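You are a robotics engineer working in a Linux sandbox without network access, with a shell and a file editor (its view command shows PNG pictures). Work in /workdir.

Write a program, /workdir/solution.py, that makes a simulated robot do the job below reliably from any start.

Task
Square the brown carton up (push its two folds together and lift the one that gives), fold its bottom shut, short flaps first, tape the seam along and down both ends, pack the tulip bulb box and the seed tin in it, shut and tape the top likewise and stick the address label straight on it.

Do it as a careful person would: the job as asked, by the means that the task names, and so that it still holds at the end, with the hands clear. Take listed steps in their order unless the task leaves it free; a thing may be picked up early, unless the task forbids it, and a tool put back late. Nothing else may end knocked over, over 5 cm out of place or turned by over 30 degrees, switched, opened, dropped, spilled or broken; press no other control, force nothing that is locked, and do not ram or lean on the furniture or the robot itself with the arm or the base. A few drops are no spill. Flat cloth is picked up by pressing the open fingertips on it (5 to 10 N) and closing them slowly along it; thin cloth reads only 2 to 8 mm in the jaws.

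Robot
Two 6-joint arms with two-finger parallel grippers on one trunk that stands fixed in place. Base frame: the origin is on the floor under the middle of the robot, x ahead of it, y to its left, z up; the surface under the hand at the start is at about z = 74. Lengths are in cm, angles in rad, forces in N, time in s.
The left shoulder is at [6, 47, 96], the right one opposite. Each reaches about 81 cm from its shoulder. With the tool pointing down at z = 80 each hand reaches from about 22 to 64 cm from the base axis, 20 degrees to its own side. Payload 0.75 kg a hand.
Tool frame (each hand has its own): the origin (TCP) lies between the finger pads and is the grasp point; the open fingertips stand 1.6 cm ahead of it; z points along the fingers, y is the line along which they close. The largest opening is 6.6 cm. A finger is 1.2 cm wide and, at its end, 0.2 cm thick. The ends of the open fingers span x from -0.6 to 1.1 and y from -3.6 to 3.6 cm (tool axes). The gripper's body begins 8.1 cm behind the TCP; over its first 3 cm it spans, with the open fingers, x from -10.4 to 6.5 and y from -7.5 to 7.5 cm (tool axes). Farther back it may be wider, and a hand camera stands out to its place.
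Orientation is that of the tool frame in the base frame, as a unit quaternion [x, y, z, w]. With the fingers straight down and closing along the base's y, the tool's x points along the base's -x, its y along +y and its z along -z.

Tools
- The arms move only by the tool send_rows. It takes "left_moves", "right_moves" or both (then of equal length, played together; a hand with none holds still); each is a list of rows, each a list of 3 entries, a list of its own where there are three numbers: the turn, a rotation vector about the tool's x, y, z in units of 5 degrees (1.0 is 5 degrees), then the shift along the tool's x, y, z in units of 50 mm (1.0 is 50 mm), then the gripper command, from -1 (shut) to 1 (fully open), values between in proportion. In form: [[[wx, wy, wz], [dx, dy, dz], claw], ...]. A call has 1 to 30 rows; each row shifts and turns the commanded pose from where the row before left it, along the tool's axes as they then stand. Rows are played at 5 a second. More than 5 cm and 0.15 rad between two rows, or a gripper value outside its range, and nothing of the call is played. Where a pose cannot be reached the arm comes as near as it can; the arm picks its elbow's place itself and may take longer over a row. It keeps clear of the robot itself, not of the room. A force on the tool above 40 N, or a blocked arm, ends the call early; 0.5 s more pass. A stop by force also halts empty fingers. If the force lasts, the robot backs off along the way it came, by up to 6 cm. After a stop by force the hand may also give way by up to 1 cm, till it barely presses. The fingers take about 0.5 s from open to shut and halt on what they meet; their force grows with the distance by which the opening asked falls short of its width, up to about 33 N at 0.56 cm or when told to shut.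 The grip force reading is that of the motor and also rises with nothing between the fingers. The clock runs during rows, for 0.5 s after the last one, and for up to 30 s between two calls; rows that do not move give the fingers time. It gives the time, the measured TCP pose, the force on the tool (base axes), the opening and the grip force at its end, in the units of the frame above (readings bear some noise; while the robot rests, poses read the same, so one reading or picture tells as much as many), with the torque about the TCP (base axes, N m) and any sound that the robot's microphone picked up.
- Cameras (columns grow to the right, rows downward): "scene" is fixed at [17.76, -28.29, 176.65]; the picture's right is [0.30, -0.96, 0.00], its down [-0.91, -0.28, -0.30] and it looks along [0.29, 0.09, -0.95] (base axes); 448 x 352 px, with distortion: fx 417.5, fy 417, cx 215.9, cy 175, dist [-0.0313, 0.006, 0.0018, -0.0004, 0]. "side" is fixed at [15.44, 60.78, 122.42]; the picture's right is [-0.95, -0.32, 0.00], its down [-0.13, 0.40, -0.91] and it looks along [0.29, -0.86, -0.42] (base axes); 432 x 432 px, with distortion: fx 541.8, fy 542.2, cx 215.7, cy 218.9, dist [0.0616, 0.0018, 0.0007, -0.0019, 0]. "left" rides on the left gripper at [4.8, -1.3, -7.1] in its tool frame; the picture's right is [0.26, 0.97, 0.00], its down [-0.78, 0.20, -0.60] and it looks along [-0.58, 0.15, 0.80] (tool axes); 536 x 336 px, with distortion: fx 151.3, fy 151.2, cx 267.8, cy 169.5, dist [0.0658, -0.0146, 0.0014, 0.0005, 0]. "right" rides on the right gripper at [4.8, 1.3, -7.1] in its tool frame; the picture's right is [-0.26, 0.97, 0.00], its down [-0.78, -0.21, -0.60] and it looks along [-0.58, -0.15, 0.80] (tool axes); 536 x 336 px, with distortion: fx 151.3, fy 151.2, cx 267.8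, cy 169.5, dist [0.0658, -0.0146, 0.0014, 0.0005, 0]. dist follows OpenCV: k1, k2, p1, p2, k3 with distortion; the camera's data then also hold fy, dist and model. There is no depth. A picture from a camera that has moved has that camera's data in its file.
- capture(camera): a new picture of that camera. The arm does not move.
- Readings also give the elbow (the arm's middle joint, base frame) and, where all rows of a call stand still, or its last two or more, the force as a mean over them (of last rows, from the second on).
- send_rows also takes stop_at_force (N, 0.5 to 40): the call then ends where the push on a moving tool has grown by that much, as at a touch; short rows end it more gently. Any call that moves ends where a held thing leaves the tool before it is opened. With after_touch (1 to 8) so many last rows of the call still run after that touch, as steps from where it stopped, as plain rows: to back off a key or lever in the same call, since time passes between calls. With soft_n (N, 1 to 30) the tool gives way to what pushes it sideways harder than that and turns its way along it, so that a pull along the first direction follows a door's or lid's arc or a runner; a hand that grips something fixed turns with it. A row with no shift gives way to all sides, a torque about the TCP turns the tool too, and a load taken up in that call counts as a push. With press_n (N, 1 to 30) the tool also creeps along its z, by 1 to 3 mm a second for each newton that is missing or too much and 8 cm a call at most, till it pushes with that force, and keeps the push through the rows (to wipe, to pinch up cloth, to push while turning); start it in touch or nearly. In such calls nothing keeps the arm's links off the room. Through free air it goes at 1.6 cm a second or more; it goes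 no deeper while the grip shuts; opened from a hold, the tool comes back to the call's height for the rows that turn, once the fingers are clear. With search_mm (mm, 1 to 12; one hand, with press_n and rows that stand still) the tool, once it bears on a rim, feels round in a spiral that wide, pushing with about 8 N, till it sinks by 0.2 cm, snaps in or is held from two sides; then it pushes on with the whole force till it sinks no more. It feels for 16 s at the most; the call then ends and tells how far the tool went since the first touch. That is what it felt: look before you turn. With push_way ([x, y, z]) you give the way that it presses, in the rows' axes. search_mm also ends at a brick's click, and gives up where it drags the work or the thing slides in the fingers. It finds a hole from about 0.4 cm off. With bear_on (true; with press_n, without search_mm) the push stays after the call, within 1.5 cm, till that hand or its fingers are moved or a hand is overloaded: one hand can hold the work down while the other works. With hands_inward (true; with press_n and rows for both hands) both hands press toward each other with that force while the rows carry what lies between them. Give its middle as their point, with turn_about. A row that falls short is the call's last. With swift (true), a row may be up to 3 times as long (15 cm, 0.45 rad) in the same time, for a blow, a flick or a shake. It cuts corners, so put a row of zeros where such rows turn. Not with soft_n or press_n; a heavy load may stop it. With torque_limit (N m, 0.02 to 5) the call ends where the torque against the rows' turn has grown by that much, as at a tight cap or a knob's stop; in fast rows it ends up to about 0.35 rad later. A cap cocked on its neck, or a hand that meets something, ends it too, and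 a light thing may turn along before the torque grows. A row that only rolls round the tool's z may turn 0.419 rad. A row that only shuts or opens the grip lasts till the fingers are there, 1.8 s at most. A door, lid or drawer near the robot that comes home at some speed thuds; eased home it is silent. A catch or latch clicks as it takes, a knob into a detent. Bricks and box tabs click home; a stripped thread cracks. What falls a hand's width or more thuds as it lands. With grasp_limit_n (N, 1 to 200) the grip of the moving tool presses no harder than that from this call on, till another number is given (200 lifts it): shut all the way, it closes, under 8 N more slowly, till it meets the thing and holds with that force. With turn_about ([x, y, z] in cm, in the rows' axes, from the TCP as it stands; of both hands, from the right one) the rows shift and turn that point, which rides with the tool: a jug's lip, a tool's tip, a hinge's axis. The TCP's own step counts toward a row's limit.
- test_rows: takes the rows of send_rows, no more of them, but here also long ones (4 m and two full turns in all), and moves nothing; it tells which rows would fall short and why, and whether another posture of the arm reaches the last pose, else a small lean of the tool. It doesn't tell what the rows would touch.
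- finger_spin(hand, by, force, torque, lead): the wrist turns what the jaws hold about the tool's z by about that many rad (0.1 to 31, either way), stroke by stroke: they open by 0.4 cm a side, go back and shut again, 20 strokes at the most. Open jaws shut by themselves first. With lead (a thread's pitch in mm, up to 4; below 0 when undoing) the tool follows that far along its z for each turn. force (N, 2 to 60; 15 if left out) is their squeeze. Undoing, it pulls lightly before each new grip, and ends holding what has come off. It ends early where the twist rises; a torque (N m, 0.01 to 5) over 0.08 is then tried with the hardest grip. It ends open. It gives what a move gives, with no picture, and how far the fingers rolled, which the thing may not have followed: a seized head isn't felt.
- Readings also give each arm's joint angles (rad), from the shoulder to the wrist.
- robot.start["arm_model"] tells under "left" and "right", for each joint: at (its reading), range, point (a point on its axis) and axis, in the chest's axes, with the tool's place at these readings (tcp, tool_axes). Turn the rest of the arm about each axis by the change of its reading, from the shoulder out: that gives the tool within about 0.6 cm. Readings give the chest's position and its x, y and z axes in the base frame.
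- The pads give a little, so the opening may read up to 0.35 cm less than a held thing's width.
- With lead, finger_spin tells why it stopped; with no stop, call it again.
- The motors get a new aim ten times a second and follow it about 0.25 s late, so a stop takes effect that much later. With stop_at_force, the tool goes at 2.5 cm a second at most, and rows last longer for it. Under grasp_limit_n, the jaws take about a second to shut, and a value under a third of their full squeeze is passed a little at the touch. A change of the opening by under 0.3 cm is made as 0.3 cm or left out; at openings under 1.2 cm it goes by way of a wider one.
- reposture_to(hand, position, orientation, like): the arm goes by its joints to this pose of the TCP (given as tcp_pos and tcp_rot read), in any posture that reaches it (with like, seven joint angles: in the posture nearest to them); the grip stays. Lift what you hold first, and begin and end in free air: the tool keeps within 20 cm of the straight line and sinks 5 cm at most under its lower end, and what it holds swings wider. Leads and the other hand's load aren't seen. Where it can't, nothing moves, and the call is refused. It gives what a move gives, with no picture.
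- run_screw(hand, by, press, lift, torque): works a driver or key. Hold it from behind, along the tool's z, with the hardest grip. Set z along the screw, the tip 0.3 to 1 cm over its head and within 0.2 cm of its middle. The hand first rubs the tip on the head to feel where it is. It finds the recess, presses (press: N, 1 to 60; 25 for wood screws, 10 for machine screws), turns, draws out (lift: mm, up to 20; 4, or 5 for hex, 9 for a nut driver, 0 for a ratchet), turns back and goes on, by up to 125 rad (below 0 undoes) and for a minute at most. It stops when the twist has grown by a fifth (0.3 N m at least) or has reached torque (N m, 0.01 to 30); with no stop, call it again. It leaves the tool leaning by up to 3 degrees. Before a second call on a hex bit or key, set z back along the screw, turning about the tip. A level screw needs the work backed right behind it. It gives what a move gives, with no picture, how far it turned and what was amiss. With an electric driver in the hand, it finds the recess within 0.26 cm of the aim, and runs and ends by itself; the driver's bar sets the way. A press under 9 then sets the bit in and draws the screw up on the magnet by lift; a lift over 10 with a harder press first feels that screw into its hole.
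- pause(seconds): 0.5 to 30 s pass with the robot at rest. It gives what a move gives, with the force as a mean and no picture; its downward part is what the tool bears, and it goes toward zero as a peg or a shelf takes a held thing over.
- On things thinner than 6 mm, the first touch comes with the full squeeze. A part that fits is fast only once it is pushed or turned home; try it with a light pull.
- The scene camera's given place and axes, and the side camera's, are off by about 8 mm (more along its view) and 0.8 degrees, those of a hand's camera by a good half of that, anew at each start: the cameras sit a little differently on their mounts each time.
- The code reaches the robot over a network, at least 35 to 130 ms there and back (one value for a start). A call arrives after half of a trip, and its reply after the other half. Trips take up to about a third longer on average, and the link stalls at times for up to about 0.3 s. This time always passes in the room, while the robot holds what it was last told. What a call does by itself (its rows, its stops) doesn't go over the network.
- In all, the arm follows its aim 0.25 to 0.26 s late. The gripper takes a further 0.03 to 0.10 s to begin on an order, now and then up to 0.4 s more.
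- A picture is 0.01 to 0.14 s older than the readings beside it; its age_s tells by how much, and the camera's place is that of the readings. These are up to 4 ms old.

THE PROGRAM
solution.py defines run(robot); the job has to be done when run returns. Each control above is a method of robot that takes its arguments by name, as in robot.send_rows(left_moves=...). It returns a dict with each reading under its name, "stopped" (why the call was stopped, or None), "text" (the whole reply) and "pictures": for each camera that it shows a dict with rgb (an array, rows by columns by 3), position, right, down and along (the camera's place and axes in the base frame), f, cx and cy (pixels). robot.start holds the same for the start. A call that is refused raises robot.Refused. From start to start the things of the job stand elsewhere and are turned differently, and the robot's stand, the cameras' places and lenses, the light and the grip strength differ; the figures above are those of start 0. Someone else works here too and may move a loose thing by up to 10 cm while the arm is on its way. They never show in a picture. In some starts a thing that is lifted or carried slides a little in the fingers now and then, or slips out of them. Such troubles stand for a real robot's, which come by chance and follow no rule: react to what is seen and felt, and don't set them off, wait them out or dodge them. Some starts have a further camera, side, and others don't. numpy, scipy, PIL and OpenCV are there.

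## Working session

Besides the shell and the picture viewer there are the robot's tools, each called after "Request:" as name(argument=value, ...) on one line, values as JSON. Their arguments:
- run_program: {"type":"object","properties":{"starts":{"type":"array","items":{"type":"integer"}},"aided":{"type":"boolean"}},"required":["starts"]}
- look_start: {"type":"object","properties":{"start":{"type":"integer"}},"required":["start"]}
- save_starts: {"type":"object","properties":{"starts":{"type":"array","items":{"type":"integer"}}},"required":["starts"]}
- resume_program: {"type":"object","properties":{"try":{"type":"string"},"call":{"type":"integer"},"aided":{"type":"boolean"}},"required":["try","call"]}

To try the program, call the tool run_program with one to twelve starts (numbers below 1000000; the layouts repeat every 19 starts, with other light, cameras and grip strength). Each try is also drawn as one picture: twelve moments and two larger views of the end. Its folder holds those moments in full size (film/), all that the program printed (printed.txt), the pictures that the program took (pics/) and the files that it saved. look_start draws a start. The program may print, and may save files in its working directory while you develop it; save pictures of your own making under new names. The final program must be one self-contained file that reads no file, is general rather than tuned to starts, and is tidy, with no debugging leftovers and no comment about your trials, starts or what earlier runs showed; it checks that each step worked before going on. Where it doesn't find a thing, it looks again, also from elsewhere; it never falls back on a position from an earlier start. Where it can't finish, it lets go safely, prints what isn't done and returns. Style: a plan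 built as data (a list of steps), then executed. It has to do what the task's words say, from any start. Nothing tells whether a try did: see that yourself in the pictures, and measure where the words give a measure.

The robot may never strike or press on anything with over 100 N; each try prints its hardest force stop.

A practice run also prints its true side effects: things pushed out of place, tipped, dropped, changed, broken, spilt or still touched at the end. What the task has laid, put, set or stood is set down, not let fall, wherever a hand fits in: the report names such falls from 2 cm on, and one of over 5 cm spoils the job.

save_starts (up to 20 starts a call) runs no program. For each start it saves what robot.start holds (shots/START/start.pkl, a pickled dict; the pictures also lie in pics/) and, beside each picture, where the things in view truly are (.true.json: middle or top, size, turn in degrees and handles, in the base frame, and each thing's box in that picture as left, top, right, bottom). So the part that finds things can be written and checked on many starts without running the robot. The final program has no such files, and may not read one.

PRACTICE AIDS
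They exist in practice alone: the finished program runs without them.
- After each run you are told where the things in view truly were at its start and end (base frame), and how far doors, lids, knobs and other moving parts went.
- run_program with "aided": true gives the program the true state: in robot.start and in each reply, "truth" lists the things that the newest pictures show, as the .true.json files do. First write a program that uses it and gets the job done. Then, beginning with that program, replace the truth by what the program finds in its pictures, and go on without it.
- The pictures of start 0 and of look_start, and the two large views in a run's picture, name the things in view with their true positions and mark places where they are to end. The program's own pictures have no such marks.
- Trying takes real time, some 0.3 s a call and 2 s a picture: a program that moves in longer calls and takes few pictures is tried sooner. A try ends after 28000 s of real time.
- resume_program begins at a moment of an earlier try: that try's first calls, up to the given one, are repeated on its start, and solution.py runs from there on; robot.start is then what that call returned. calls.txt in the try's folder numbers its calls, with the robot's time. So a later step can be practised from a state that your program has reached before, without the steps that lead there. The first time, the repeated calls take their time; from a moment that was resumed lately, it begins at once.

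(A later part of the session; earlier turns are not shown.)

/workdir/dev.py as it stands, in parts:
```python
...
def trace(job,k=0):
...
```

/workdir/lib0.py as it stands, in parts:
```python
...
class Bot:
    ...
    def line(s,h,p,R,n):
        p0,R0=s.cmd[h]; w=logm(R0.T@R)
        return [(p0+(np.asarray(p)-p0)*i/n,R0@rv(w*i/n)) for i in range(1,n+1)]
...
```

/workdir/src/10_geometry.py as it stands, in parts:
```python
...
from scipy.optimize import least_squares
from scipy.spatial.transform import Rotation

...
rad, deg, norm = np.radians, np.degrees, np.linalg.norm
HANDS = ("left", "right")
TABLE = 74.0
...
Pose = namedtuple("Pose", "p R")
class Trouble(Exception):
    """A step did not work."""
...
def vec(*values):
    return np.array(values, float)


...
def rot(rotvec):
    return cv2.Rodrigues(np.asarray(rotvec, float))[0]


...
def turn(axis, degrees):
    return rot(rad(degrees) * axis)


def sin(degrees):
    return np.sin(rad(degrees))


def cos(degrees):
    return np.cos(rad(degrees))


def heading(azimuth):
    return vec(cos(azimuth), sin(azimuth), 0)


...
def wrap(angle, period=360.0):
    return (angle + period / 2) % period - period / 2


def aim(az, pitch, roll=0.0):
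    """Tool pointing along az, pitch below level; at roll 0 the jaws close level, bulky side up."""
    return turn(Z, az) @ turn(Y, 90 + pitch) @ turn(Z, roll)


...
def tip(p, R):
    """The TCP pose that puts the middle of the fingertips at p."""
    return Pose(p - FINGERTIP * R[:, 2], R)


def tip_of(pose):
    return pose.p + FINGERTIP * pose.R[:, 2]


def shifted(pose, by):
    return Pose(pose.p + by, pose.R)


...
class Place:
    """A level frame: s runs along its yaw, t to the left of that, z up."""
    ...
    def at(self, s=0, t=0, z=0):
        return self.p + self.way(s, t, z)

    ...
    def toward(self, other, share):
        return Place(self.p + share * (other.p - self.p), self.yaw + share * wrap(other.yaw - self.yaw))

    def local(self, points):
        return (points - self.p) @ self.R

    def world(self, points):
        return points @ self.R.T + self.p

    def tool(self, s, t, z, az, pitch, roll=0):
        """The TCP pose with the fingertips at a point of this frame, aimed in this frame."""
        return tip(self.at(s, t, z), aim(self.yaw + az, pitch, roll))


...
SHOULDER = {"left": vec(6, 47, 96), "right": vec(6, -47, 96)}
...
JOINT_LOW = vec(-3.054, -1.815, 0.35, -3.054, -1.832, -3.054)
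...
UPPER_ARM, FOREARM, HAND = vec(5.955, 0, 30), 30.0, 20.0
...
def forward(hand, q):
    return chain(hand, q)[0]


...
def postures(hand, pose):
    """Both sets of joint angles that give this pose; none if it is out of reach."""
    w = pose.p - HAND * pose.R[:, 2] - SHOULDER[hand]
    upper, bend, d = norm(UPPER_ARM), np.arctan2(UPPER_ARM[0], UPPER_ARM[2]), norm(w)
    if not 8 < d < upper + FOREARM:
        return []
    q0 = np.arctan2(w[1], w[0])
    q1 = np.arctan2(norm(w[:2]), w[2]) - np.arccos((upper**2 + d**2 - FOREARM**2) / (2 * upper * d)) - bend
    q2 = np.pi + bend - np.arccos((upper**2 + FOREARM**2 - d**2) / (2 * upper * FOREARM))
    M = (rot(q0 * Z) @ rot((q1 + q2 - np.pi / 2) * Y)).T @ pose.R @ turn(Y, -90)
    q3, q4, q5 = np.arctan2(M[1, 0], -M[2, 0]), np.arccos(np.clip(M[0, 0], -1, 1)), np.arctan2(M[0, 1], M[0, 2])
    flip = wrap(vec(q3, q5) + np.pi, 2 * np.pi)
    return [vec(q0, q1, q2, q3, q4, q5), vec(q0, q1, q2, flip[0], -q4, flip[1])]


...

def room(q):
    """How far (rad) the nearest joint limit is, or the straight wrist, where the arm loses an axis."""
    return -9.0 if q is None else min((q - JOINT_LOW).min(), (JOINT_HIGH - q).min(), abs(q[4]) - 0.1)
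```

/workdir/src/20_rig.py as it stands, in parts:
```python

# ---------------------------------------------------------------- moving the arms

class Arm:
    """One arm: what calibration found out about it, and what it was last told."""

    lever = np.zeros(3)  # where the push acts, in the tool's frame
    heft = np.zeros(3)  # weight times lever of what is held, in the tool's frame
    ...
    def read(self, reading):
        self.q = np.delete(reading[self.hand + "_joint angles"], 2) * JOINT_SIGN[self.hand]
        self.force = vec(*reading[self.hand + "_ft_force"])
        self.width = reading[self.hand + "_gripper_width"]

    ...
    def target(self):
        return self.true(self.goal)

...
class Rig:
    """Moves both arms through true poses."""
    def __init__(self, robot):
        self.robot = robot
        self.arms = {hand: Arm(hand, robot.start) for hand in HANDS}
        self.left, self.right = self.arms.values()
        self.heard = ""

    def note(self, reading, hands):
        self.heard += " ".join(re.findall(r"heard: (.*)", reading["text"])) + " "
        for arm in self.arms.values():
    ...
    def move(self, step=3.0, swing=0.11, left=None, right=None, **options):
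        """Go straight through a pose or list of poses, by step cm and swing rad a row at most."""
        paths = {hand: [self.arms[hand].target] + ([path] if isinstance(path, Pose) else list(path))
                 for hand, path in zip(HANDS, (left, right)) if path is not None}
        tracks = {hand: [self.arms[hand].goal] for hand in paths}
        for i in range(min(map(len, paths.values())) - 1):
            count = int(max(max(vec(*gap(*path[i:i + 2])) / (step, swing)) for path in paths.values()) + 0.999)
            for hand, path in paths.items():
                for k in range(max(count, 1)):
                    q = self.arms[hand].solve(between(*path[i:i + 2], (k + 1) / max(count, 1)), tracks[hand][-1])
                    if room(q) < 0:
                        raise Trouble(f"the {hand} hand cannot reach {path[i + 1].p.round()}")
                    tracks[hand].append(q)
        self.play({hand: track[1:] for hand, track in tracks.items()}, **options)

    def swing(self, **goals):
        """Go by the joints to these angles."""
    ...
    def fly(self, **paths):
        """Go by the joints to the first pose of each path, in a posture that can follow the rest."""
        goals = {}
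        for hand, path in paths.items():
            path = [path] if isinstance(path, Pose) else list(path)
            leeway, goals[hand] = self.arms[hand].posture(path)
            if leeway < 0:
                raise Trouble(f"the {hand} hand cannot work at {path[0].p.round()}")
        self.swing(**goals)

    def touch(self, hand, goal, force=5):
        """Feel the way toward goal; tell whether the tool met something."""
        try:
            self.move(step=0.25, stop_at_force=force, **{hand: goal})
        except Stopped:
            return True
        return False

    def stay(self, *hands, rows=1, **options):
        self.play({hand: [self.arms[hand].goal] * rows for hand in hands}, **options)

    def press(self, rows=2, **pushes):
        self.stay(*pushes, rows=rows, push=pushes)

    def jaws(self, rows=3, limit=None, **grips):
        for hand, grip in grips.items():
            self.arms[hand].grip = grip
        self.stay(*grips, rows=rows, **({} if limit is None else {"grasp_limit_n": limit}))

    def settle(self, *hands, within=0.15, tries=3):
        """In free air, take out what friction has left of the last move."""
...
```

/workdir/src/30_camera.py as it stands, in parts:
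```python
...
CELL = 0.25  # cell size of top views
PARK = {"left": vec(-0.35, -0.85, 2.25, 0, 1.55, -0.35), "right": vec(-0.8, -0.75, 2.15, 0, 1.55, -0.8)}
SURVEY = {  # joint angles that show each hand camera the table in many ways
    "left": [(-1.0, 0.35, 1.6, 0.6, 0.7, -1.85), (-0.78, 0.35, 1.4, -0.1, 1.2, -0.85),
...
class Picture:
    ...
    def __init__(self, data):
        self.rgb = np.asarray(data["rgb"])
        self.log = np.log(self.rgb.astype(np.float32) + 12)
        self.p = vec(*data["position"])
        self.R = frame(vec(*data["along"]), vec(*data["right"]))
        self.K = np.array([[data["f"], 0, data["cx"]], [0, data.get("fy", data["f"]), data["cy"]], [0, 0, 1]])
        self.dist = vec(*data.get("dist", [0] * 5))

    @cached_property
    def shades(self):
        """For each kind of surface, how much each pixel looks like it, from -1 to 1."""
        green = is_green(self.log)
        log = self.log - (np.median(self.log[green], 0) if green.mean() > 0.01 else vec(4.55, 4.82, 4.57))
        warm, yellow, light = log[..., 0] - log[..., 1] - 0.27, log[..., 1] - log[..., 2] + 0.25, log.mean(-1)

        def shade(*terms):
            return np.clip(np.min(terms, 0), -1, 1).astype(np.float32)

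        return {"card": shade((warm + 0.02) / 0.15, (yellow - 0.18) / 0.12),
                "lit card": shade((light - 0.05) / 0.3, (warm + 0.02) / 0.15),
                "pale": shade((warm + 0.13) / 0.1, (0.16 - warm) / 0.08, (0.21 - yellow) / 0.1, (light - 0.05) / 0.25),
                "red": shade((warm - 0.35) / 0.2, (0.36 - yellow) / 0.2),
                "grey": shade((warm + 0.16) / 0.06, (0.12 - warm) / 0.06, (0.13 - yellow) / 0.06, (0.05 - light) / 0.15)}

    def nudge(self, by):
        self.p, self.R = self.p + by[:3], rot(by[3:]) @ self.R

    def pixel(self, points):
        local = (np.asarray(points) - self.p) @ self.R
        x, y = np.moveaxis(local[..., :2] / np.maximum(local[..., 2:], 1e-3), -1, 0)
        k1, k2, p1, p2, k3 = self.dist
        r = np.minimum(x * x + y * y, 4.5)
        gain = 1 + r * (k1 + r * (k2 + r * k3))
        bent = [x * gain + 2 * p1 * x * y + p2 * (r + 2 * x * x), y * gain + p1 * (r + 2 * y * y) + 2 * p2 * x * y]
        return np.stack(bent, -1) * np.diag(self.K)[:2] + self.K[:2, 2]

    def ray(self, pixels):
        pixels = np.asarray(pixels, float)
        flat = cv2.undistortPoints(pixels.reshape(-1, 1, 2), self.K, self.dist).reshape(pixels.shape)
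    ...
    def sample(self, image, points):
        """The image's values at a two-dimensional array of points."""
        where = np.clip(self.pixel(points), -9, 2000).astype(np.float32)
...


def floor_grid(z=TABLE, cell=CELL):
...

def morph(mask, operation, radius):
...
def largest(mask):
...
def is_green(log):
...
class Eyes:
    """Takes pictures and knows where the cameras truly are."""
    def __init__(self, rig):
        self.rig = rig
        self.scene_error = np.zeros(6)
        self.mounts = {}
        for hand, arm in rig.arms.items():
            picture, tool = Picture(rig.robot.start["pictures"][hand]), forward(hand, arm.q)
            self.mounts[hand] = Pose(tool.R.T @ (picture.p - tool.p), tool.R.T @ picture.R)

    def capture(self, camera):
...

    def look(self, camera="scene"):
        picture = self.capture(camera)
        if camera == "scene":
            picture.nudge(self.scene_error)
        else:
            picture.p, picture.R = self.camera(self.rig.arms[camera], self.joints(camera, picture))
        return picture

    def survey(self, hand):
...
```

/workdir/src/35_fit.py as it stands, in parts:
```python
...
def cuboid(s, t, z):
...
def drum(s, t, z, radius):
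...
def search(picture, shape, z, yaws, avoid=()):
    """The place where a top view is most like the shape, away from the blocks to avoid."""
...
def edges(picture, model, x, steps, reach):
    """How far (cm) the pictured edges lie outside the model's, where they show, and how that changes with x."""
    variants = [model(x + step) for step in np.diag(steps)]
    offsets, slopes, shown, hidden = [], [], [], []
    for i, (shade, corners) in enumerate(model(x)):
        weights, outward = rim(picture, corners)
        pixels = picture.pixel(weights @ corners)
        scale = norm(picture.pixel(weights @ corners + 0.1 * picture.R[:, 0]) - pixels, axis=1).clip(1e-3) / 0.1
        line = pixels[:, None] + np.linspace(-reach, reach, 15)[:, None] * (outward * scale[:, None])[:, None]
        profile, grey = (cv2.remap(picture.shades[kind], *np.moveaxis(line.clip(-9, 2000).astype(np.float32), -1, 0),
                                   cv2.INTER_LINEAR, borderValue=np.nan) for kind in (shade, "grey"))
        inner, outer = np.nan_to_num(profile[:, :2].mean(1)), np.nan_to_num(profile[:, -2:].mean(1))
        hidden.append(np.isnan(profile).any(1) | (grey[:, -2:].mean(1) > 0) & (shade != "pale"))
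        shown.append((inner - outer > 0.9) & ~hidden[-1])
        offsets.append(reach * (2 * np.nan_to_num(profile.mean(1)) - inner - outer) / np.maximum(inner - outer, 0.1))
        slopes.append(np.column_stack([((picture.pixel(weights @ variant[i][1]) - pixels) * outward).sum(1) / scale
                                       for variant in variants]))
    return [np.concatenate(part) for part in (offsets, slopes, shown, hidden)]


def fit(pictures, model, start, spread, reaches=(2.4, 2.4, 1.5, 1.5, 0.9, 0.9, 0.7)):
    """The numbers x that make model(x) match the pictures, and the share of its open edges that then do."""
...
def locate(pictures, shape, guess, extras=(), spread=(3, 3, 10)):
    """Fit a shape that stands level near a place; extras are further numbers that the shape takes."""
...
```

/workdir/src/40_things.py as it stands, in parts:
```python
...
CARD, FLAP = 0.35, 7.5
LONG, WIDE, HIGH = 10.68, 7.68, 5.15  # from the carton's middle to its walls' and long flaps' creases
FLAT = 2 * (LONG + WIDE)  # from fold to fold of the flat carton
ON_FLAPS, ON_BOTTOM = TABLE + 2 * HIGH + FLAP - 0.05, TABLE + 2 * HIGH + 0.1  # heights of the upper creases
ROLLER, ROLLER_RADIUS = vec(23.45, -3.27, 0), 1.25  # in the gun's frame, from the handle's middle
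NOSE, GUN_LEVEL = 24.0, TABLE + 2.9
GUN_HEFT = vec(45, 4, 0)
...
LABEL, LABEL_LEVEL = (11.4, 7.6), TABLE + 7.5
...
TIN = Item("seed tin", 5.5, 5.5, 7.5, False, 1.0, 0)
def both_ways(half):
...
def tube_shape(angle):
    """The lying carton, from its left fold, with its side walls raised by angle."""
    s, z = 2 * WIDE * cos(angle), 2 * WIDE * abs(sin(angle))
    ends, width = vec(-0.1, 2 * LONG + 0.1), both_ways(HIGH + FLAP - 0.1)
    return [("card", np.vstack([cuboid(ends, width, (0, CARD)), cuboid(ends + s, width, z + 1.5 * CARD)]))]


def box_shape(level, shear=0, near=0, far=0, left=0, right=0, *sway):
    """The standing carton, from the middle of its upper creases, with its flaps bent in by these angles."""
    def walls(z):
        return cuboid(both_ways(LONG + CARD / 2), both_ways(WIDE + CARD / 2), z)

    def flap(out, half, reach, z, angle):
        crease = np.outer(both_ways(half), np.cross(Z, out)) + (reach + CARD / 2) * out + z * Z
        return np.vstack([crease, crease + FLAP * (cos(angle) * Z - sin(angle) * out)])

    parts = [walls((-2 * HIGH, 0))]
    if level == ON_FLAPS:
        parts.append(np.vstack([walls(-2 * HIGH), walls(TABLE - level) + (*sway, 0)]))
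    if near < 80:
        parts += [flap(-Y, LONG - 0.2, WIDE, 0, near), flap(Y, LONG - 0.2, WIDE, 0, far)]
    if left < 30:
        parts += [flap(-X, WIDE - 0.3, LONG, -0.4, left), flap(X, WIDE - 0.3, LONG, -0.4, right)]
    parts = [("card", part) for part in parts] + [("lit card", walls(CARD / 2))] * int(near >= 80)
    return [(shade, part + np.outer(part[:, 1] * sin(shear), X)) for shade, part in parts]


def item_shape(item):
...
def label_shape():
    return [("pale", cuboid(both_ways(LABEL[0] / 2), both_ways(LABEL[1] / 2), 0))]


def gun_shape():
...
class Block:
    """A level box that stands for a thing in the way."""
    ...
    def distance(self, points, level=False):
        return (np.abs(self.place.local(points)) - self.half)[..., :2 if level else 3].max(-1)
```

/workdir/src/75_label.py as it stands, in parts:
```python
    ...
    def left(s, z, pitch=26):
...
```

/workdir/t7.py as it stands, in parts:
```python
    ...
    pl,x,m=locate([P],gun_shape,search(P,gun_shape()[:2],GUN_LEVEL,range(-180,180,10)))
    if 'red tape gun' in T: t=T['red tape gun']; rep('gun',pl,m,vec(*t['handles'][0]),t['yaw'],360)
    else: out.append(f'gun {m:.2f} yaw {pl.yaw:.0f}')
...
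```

View /workdir/v/a.png

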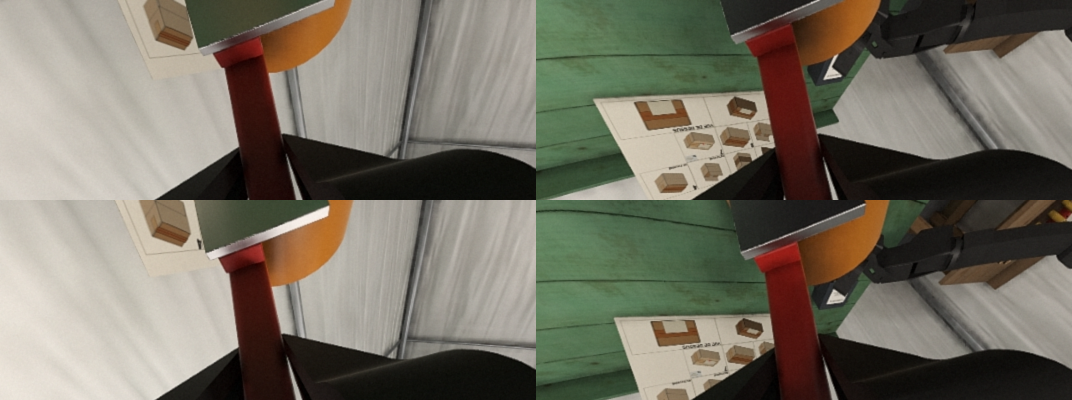

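```bash
cd /workdir
python3 - <<'E'
import re
def sub(f,a,b,n=1):
    s=open(f).read(); assert a in s,(f,a); open(f,'w').write(s.replace(a,b) if n==0 else s.replace(a,b,n))
g='src/10_geometry.py'
sub(g,"from scipy.spatial.transform","from scipy.spatial import ConvexHull\nfrom scipy.spatial.transform")
sub(g,'''    def tool(self, s, t, z, az''','''    def pose(self, pose):
        return Pose(self.world(pose.p), self.R @ pose.R)

    def tool(self, s, t, z, az''')
sub(g,'''    if not 8 < d < upper + FOREARM:
        return []
''','''    if not 8 < d < upper + FOREARM + 1.5:
        return []
    d = min(d, upper + FOREARM - 1e-6)
''')
sub(g,'"""Both sets of joint angles that give this pose; none if it is out of reach."""','"""Both sets of joint angles that give this pose, or nearly; none if it is well out of reach."""')
sub(g,'''def room(q):''','''def raised(hand, q, height=106):
    """The posture with the shoulder lifted till the hand is high above all things."""
    pose = forward(hand, q)
    lift = (height - tip_of(pose)[2]) / norm((pose.p - SHOULDER[hand])[:2])
    return q - vec(0, np.clip(lift, 0, min(0.7, q[1] - JOINT_LOW[1] - 0.1)), 0, 0, 0, 0)


def room(q):''')
r='src/20_rig.py'
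sub(r,"if room(q) < 0:\n                        raise","if room(q) < -0.16:\n                        raise")
sub(r,'''            if leeway < 0:
                raise Trouble(f"the {hand} hand cannot work at {path[0].p.round()}")
        self.swing(**goals)
''','''            if leeway < -0.16:
                raise Trouble(f"the {hand} hand cannot work at {path[0].p.round()}")
        self.vault(**goals)

    def vault(self, **goals):
        """Go to these joint angles by way of a safe height."""
        for stage in ({hand: raised(hand, self.arms[hand].goal) for hand in goals},
                      {hand: raised(hand, q) for hand, q in goals.items()}, goals):
            self.swing(**{hand: q for hand, q in stage.items() if np.abs(q - self.arms[hand].goal).max() > 0.03})

    def park(self, *hands):
        self.vault(**{hand: PARK[hand] for hand in hands or HANDS})
''')
sub(r,'''        self.heard = ""

    def note(self, reading, hands):
''','''        self.heard, self.moves = "", 0

    def note(self, reading, hands):
        self.moves += 1
''')
sub(r,'''# ---------------------------------------------------------------- moving the arms

''','''# ---------------------------------------------------------------- moving the arms

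PARK = {"left": vec(-0.35, -0.85, 2.25, 0, 1.55, -0.35), "right": vec(-0.8, -0.75, 2.15, 0, 1.55, -0.8)}


''')
c='src/30_camera.py'
sub(c,'''PARK = {"left": vec(-0.35, -0.85, 2.25, 0, 1.55, -0.35), "right": vec(-0.8, -0.75, 2.15, 0, 1.55, -0.8)}\n''','')
s=open(c).read(); a=s.index('    @cached_property'); b=s.index('    def nudge')
s=s[:a]+'''    @cached_property
    def tints(self):
        """Red over green, green over blue and brightness, with the table as the measure of the light."""
        green = is_green(self.log)
        log = self.log - (np.median(self.log[green], 0) if green.mean() > 0.01 else vec(4.55, 4.82, 4.57))
        return log[..., 0] - log[..., 1] - 0.27, log[..., 1] - log[..., 2] + 0.25, log.mean(-1)

    @cached_property
    def shades(self):
        """For each kind of surface, how much each pixel looks like it, from -1 to 1."""
        warm, yellow, light = self.tints

        def shade(*terms):
            return np.clip(np.min(terms, 0), -1, 1).astype(np.float32)

        pale = shade((warm + 0.13) / 0.1, (0.16 - warm) / 0.08, (0.21 - yellow) / 0.1, (light - 0.05) / 0.25)
        return {"card": shade((warm + 0.02) / 0.15, (yellow - 0.18) / 0.12),
                "lit card": shade((warm + 0.02) / 0.15, (light - 0.05) / 0.3),
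                "red": shade((warm - 0.35) / 0.2, (0.36 - yellow) / 0.2),
                "grey": shade((warm + 0.16) / 0.06, (0.12 - warm) / 0.06, (0.13 - yellow) / 0.06, (0.05 - light) / 0.15),
                "pale": pale, "paper": pale}

'''+s[b:]
s=s.replace('''        self.mounts = {}
''','''        self.mounts, self.latest = {}, {}
''').replace('''    def look(self, camera="scene"):
        picture = self.capture(camera)
''','''    def look(self, camera="scene"):
        """A picture with its camera's true place; the same one till an arm has moved."""
        moves, picture = self.latest.get(camera, (None, None))
        if moves == self.rig.moves:
            return picture
        picture = self.capture(camera)
        self.latest[camera] = self.rig.moves, picture
''')
open(c,'w').write(s)
sub('src/35_fit.py','(shade != "pale")','(shade != "paper")')
t='src/40_things.py'
sub(t,'''    return [("pale", cuboid(both_ways(LABEL[0] / 2), both_ways(LABEL[1] / 2), 0))]
''','''    return [("paper", cuboid(both_ways(LABEL[0] / 2), both_ways(LABEL[1] / 2), 0))]


def feeder_shape():
    """The label, and the feeder's top on three sides of it."""
    rims = ((6.2, 8.5), (-6, 6)), ((-3, 8), (4.3, 6)), ((-3, 8), (-6, -4.3))
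    return label_shape() + [("grey", cuboid(s, t, 0)) for s, t in rims]
''')
sub(t,'''[..., :2 if level else 3].max(-1)
''','''[..., :2 if level else 3].max(-1)


def item_block(item, place):
    return Block(place, both_ways(item.length / 2), both_ways(item.width / 2), (0, item.height))


def feeder_blocks(label):
    return [Block(label, (-3.3, 8.6), (-6.2, 6.2), (-9, 0)), Block(label, (-5.7, 0), (-3.8, 3.8), (-1, 0))]


def gun_blocks(gun):
    return [Block(gun, s, t, (-4, 2.9)) for s, t in (((-6, 6), (-1.2, 1.2)), ((5, 18), (-3, 8)), ((18, 24.7), (-4.5, 3)))]


ORIGIN = Place((0, 0, 0), 0)
STAND = Block(ORIGIN, (-40, 17.3), (-90, 90), (0, 83.3))
''')
E
cat > src/45_job.py <<'E'


# ---------------------------------------------------------------- finding the things

LOOKOUT = {"left": tip(vec(24, 14, 108), aim(-25, 78)), "right": tip(vec(26, -38, 108), aim(0, 78))}
ALL_ROUND = range(-180, 180, 10)
OPEN, CREASED, SHUT = (0, 0, 0, 0), (0, 0, 53, 53), (90, 90, 90, 90)  # angles of an end's flaps


def held_pose(angle, along, across, up, roll, yaw):
    """The gun in the tool's frame, swung by angle from the fingers' line."""
    R = turn(Y, angle - 90) @ rot(rad(vec(roll, 0, yaw)))
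    return Pose(R @ vec(along, across, up), R)


class Job:
    """The robot and what is known of the things on its table."""

    def __init__(self, robot):
        self.rig = Rig(robot)
        self.eyes = Eyes(self.rig)
        self.attempt = 0  # of the step at hand
        self.table = self.leaflet = self.label = self.gun = None
        self.flat, self.angle = None, 0  # the lying carton's left fold, and how far it is raised
        self.box = None  # the middle of the standing carton's upper creases
        self.held = None  # the gun in the right hand
        self.items = {}
        self.places = {}  # where the carton is to be for each stage

    def views(self, lookouts=HANDS):
        """The scene camera's picture, then those of the hands, raised over the table."""
        yield self.eyes.look()
        for hand in lookouts:
            self.rig.fly(**{hand: LOOKOUT[hand]})
            self.rig.stay(hand, rows=2)
            picture = self.eyes.look(hand)
            self.rig.park(hand)
            yield picture

    def find(self, name, seek, needed, lookouts=HANDS):
        for picture in self.views(lookouts):
            place, extras, match = seek(picture)
            self.report(name, place, extras, match, picture)
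            if match >= needed:
                return place, extras
        raise Trouble(f"the {name} is not to be seen")

    def fixtures(self):
        return [STAND, *self.leaflet, *feeder_blocks(self.label), *gun_blocks(self.gun)]

    def find_table(self):
        """The table's outline, and the leaflet that stands at its back."""
        picture, grid = self.eyes.look(), floor_grid()
        wood = largest(morph(morph(is_green(picture.sample(picture.log, grid)), cv2.MORPH_CLOSE, 6), cv2.MORPH_OPEN, 6))
        if wood.sum() * CELL**2 < 1500:
            raise Trouble("the table is not to be seen")
        self.table = ConvexHull(grid[wood, :2]).equations
        pale = (picture.sample(picture.shades["pale"], grid) > 0) & (self.inland(grid) > 0)
        for block in feeder_blocks(self.label):
            pale &= block.distance(grid, level=True) > 5
        sheet, self.leaflet = largest(morph(pale, cv2.MORPH_CLOSE, 3)), []
        if sheet.sum() * CELL**2 > 130:
            middle, (s, t), yaw = cv2.minAreaRect(grid[sheet, :2].astype(np.float32))
            self.leaflet.append(Block(Place((*middle, TABLE), yaw), both_ways(s / 2), both_ways(t / 2), (0, 16)))

    def inland(self, points):
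        """How far within the table's outline points lie."""
        return -(points[..., :2] @ self.table[:, :2].T + self.table[:, 2]).max(-1)

    def find_label(self):
        self.label, _ = self.find("label", lambda picture: locate(
            [picture], label_shape, search(picture, feeder_shape(), LABEL_LEVEL, ALL_ROUND)), 0.65)

    def find_gun(self):
        self.gun, _ = self.find("tape gun", lambda picture: locate(
            [picture], gun_shape, search(picture, gun_shape()[:2], GUN_LEVEL, ALL_ROUND)), 0.55, HANDS[::-1])

    def seek_item(self, picture, item):
        others = [item_block(other, place) for other, place in self.items.items() if other != item and item == TIN]
        guess = search(picture, item_shape(item), TABLE, range(0, 180, 10) if item.oblong else [0],
                       self.leaflet + feeder_blocks(self.label) + others)
        return locate([picture], lambda: item_shape(item), guess)

    def find_item(self, item):
        self.items[item], _ = self.find(item.name, lambda picture: self.seek_item(picture, item), 0.7)
        return self.items[item]

    def find_lying_carton(self):
        def seek(picture):
            fits = [locate([picture], tube_shape, search(picture, tube_shape(angle), TABLE, range(-135, -39, 5)),
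                           [angle], (3, 3, 10, spread)) for angle, spread in ((2, 1), (28, 12), (55, 15), (85, 15))]
            return max(fits, key=lambda found: found[2])

        self.flat, (self.angle,) = self.find("lying carton", seek, 0.6)

    def find_box(self, near, flaps, lookouts=HANDS):
        """Look for the standing carton near a place, then all over; give its shear."""
        level, shut = near.p[2], flaps == SHUT
        spread = 2, 2, 8, 4 if flaps == OPEN and level == ON_FLAPS else 1, *[0.1 if shut else 3] * 4, 0.4, 0.4
        top = [("card", cuboid(both_ways(LONG), both_ways(WIDE), 0))]

        def seek(picture):
            guesses = near, search(picture, top, level, near.yaw + np.arange(-60, 61, 10))
            return max((locate([picture], lambda *x: box_shape(level, *x), guess, (0, *flaps, 0, 0), spread)
                        for guess in guesses), key=lambda found: found[2])

        self.box, extras = self.find("standing carton", seek, 0.45 if shut else 0.28, lookouts)
        return extras[0]

    def find_gun_in_hand(self):
        """See how far the gun has swung in the pinch, and let the arm know its lever and weight."""
        arm, pictures = self.rig.right, [self.eyes.look(), self.eyes.look("right")]
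        tool, shape = arm.pose, gun_shape() + [("grey", drum(*ROLLER[:2], (-2.4, 2.4), ROLLER_RADIUS))]

        def model(x):
            held = held_pose(*x)
            return [(shade, (corners @ held.R.T + held.p) @ tool.R.T + tool.p) for shade, corners in shape]

        x, match = max((fit(pictures[:1], model, vec(angle, 0, 0, 0.9, 0, 0), (8, 0.6, 0.2, 0.3, 1.5, 1.5))
                        for angle in (26, 34, 42, 50, 58)), key=lambda found: found[1])
        self.report("held", None, x, match, pictures[0])
        if match < 0.15:
            raise Trouble("the tape gun is not to be seen in the hand")
        self.held = held = held_pose(*x)
        arm.lever, arm.heft = held.p + held.R @ ROLLER, held.R @ GUN_HEFT
E
rm src/80_job.py
cat > src/55_square.py <<'E'


# ---------------------------------------------------------------- squaring the carton and standing it up
# The lying carton's frame has its origin on the table at the left fold, and s toward the right fold.

def on_flat(flat, z):
    return flat.tool(FLAT / 2, 0, z, 180, 90, 90)


def at_left_fold(flat, s, z, pitch=66):
    return flat.tool(s, 0, z, 0, pitch, -90)


def at_right_fold(flat, s, z, pitch=92):
    return flat.tool(FLAT + s + 0.2 + 0.015 * (pitch - 80), 0, z, 180, pitch, 90)


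def behind_left_fold(flat, s, z=1.4):
    return flat.tool(s, 0, z, 0, 35)


def astride_fold(flat, angle, sink=0.8):
    """The open right hand, with one finger on the top wall and the other outside the raised right fold."""
    pitch = 65
    back = 6.6 * (sin(pitch) + cos(pitch) / np.tan(rad(max(angle, pitch)))) - 3.3 * sin(pitch)
    s, z = 2 * (LONG + WIDE * cos(angle)) + 0.15, CARD + 2 * WIDE * sin(angle)
    return flat.tool(s - back, 0, z - sink - 3.3 * cos(pitch), 180, pitch, 90)


def slide_carton(job, goal):
    """Press on the flat carton and take it along, circling a little where it has to turn much."""
    rig, start = job.rig, job.flat
    ends = [place.moved(FLAT / 2) for place in (start, goal)]
    laps = int(max(0, abs(wrap(goal.yaw - start.yaw)) / 2 - norm(ends[1].p - ends[0].p)) / 7 + 0.8)
    path = []
    for share in np.linspace(0, 1, 8 * laps + 2):
        middle, round_about = ends[0].toward(ends[1], share), 1.2 * (heading(360 * laps * share) - X)
        path.append(on_flat(Place(middle.p + round_about, middle.yaw).moved(-FLAT / 2), 0.7))
    rig.right.grip = 1
    rig.fly(right=[on_flat(start, 12), *path])
    rig.move(right=on_flat(start, 2.5))
    rig.settle("right")
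    rig.move(right=path[0], step=0.6)
    rig.press(right=-8 * Z)
    rig.move(right=path, step=0.7, swing=0.04, hold=2)
    rig.press(right=0 * Z)
    rig.move(right=on_flat(goal, 12))
    rig.park()


def crack_carton(job, left_pitch, right_pitches, force):
    """Push the two folds together, and lift the right one as it gives."""
    rig, flat = job.rig, job.flat
    along = flat.way(1)

    def rising(angle, off=0):
        return flat.tool(2 * (LONG + WIDE * cos(angle)) + 0.45 + off, 0, 2 * WIDE * sin(angle) - 0.6, 180, 88, 90)

    rig.left.grip = rig.right.grip = -1
    rig.fly(left=[at_left_fold(flat, *stage) for stage in ((-2, 10, 60), (-1, 0, left_pitch), (-1, 0, 52))],
            right=[at_right_fold(flat, 1, 12), at_right_fold(flat, 1, 0), rising(70)])
    rig.move(left=at_left_fold(flat, -1, 3, left_pitch), right=at_right_fold(flat, 1, 3))
    rig.settle(*HANDS)
    rig.move(left=at_left_fold(flat, -1, 1.2, left_pitch), right=at_right_fold(flat, 1, 1.2), step=0.4)
    rig.touch("left", at_left_fold(flat, -1, -1.5, left_pitch), 7)
    rig.press(left=-10 * Z)
    rig.touch("right", at_right_fold(flat, 1, -1.5), 7)
    (s, _, left_z), (_, _, right_z) = flat.local(tip_of(rig.left.target)), flat.local(tip_of(rig.right.pose))
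    job.trace("floor", left_z, right_z)
    flat = flat.moved(s + 0.3)
    rig.move(right=at_right_fold(flat, -0.3, right_z + 0.1, right_pitches[0]), step=0.3)
    rig.press(rows=6, left=0.85 * force * along - 10 * Z, right=-force * along)
    job.trace("hands")
    rig.move(right=at_right_fold(flat, -0.3, 1.8, right_pitches[0]), step=0.4)
    rig.move(right=[at_right_fold(flat, -0.3, 1.8, pitch) for pitch in right_pitches[1:]], swing=0.02, hold=2)
    job.trace("hands")
    for angles, push in ((range(15, 36, 5), 6), (range(40, 71, 5), 3)):
        rig.move(left=[at_left_fold(flat, -0.3, left_z, np.interp(a, (35, 65), (left_pitch, 52))) for a in angles],
                 right=[rising(a) for a in angles], step=1, push={"left": 0.8 * push * along - 8 * Z, "right": -push * along})
        job.trace("hands")
    rig.move(right=[rising(55), rising(40), rising(35, 3), shifted(rising(35, 3), 8 * Z)], step=1.5, push={"right": 0 * Z})
    rig.press(left=0 * Z)
    rig.move(left=[at_left_fold(flat, -1.8, 1, 52), at_left_fold(flat, -2.5, 10, 52)], step=1.5)
    rig.park()


def overbend_carton(job, shift):
    """Raise the walls, take the carton right by shift, and lean it well past square, so that it springs back to square."""
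    rig, flat, first = job.rig, job.flat, min(job.angle, 95)
    along, moved = flat.way(1), flat.moved(shift)
    near = shifted(astride_fold(flat, first, 0), 2.2 * along)
    rig.left.grip = rig.right.grip = 1
    rig.fly(left=[behind_left_fold(flat, -3, 10), behind_left_fold(flat, -2), behind_left_fold(moved, 0)],
            right=[shifted(near, 8 * Z), near, astride_fold(flat, 100), astride_fold(moved, 135)])
    rig.move(left=behind_left_fold(flat, -2, 2.5), right=shifted(near, 1.5 * Z))
    rig.settle(*HANDS, within=0.25)
    rig.move(left=[behind_left_fold(flat, s) for s in (-1.3, -0.4)], right=[near, astride_fold(flat, first + 1, 0)], step=1.2)
    for last, push in ((55, 2), (100, 1.5)):
        angles = np.arange(last, first, -5)[::-1]
        if len(angles):
            rig.move(left=[behind_left_fold(flat, -0.4 - 0.005 * a) for a in angles],
                     right=[astride_fold(flat, a) for a in angles], step=1,
                     push={"left": 0.8 * push * along, "right": -push * along})
            first = last
            job.trace("tube")
    if shift:
        rig.move(left=behind_left_fold(moved, -0.9, 2), right=astride_fold(moved, 100), step=1, push={"left": 1.5 * along})
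    rig.press(right=-2 * along - 6 * Z)
    rig.move(left=[behind_left_fold(moved, s, z) for s, z in ((-5, 4), (-8, 12), (-12, 21))], step=2, push={"left": 0 * Z})
    rig.move(right=[astride_fold(moved, a) for a in range(105, 136, 5)], step=1, hold=8)
    job.trace("tube")
    rig.move(right=[astride_fold(moved, a, 0.5) for a in range(130, 99, -5)], step=1, push={"right": 0 * Z})
    rig.move(right=shifted(rig.right.target, -8 * rig.right.target.R[:, 2]))
    rig.park()


def to_near_flap(top, pitch, swivel):
    """The way of the right hand onto the near flap of the lying carton's top wall."""
    def hand(depth, extra):
        R = aim(top.yaw + 90, pitch + extra, -90) @ turn(Y, swivel)
        return tip(top.at(0, -HIGH - 1.3) - depth * R[:, 2], R)

    return [shifted(hand(9, 10), 7 * Z), shifted(hand(8.5, 5), -1.3 * Z), shifted(hand(4, 2), -0.5 * Z), hand(0, 0)]


def top_wall(flat, angle):
    return flat.moved(LONG + 2 * WIDE * cos(angle), 0, CARD / 2 + 2 * WIDE * sin(angle))


def standing_up(top, goal, pitch, swivel):
    """The way of the pinched flap from the lying carton to the one that stands on its top flaps."""
    def hand(place, z, pitch):
        return tip(place.at(z=z), aim(place.yaw + 90, pitch, -90) @ turn(Y, swivel))

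    start, end = top.moved(t=-HIGH - 1.3), goal.moved(t=WIDE, z=1.3)
    return [hand(start, 8, pitch), hand(start.toward(end, 0.4), 13, 42), hand(end, 10, 70),
            hand(end, 3.5, 87), hand(end, -0.3, 87), hand(end, 10, 87)]


def stand_carton(job, goal, pitch, swivel):
    """Pinch a bottom flap, let the carton hang from it, and set it down on its top flaps."""
    rig, top = job.rig, top_wall(job.flat, job.angle)
    approach, way = to_near_flap(top, pitch, swivel), standing_up(top, goal, pitch, swivel)
    rig.right.grip = 1
    rig.fly(right=approach + way)
    rig.move(right=approach[1])
    rig.settle("right")
    rig.move(right=approach[2:], step=1.5)
    rig.jaws(rows=6, limit=15, right=-1)
    job.trace("hands")
    rig.move(right=way[:4], push={"right": 0.9 * Z})
    rig.settle("right")
    rig.move(right=way[4], step=0.7, hold=1, push={"right": 0 * Z})
    job.trace("hands")
    rig.jaws(right=0)
    rig.move(right=way[5])
    rig.park()
E
```

```text
(no output)
```

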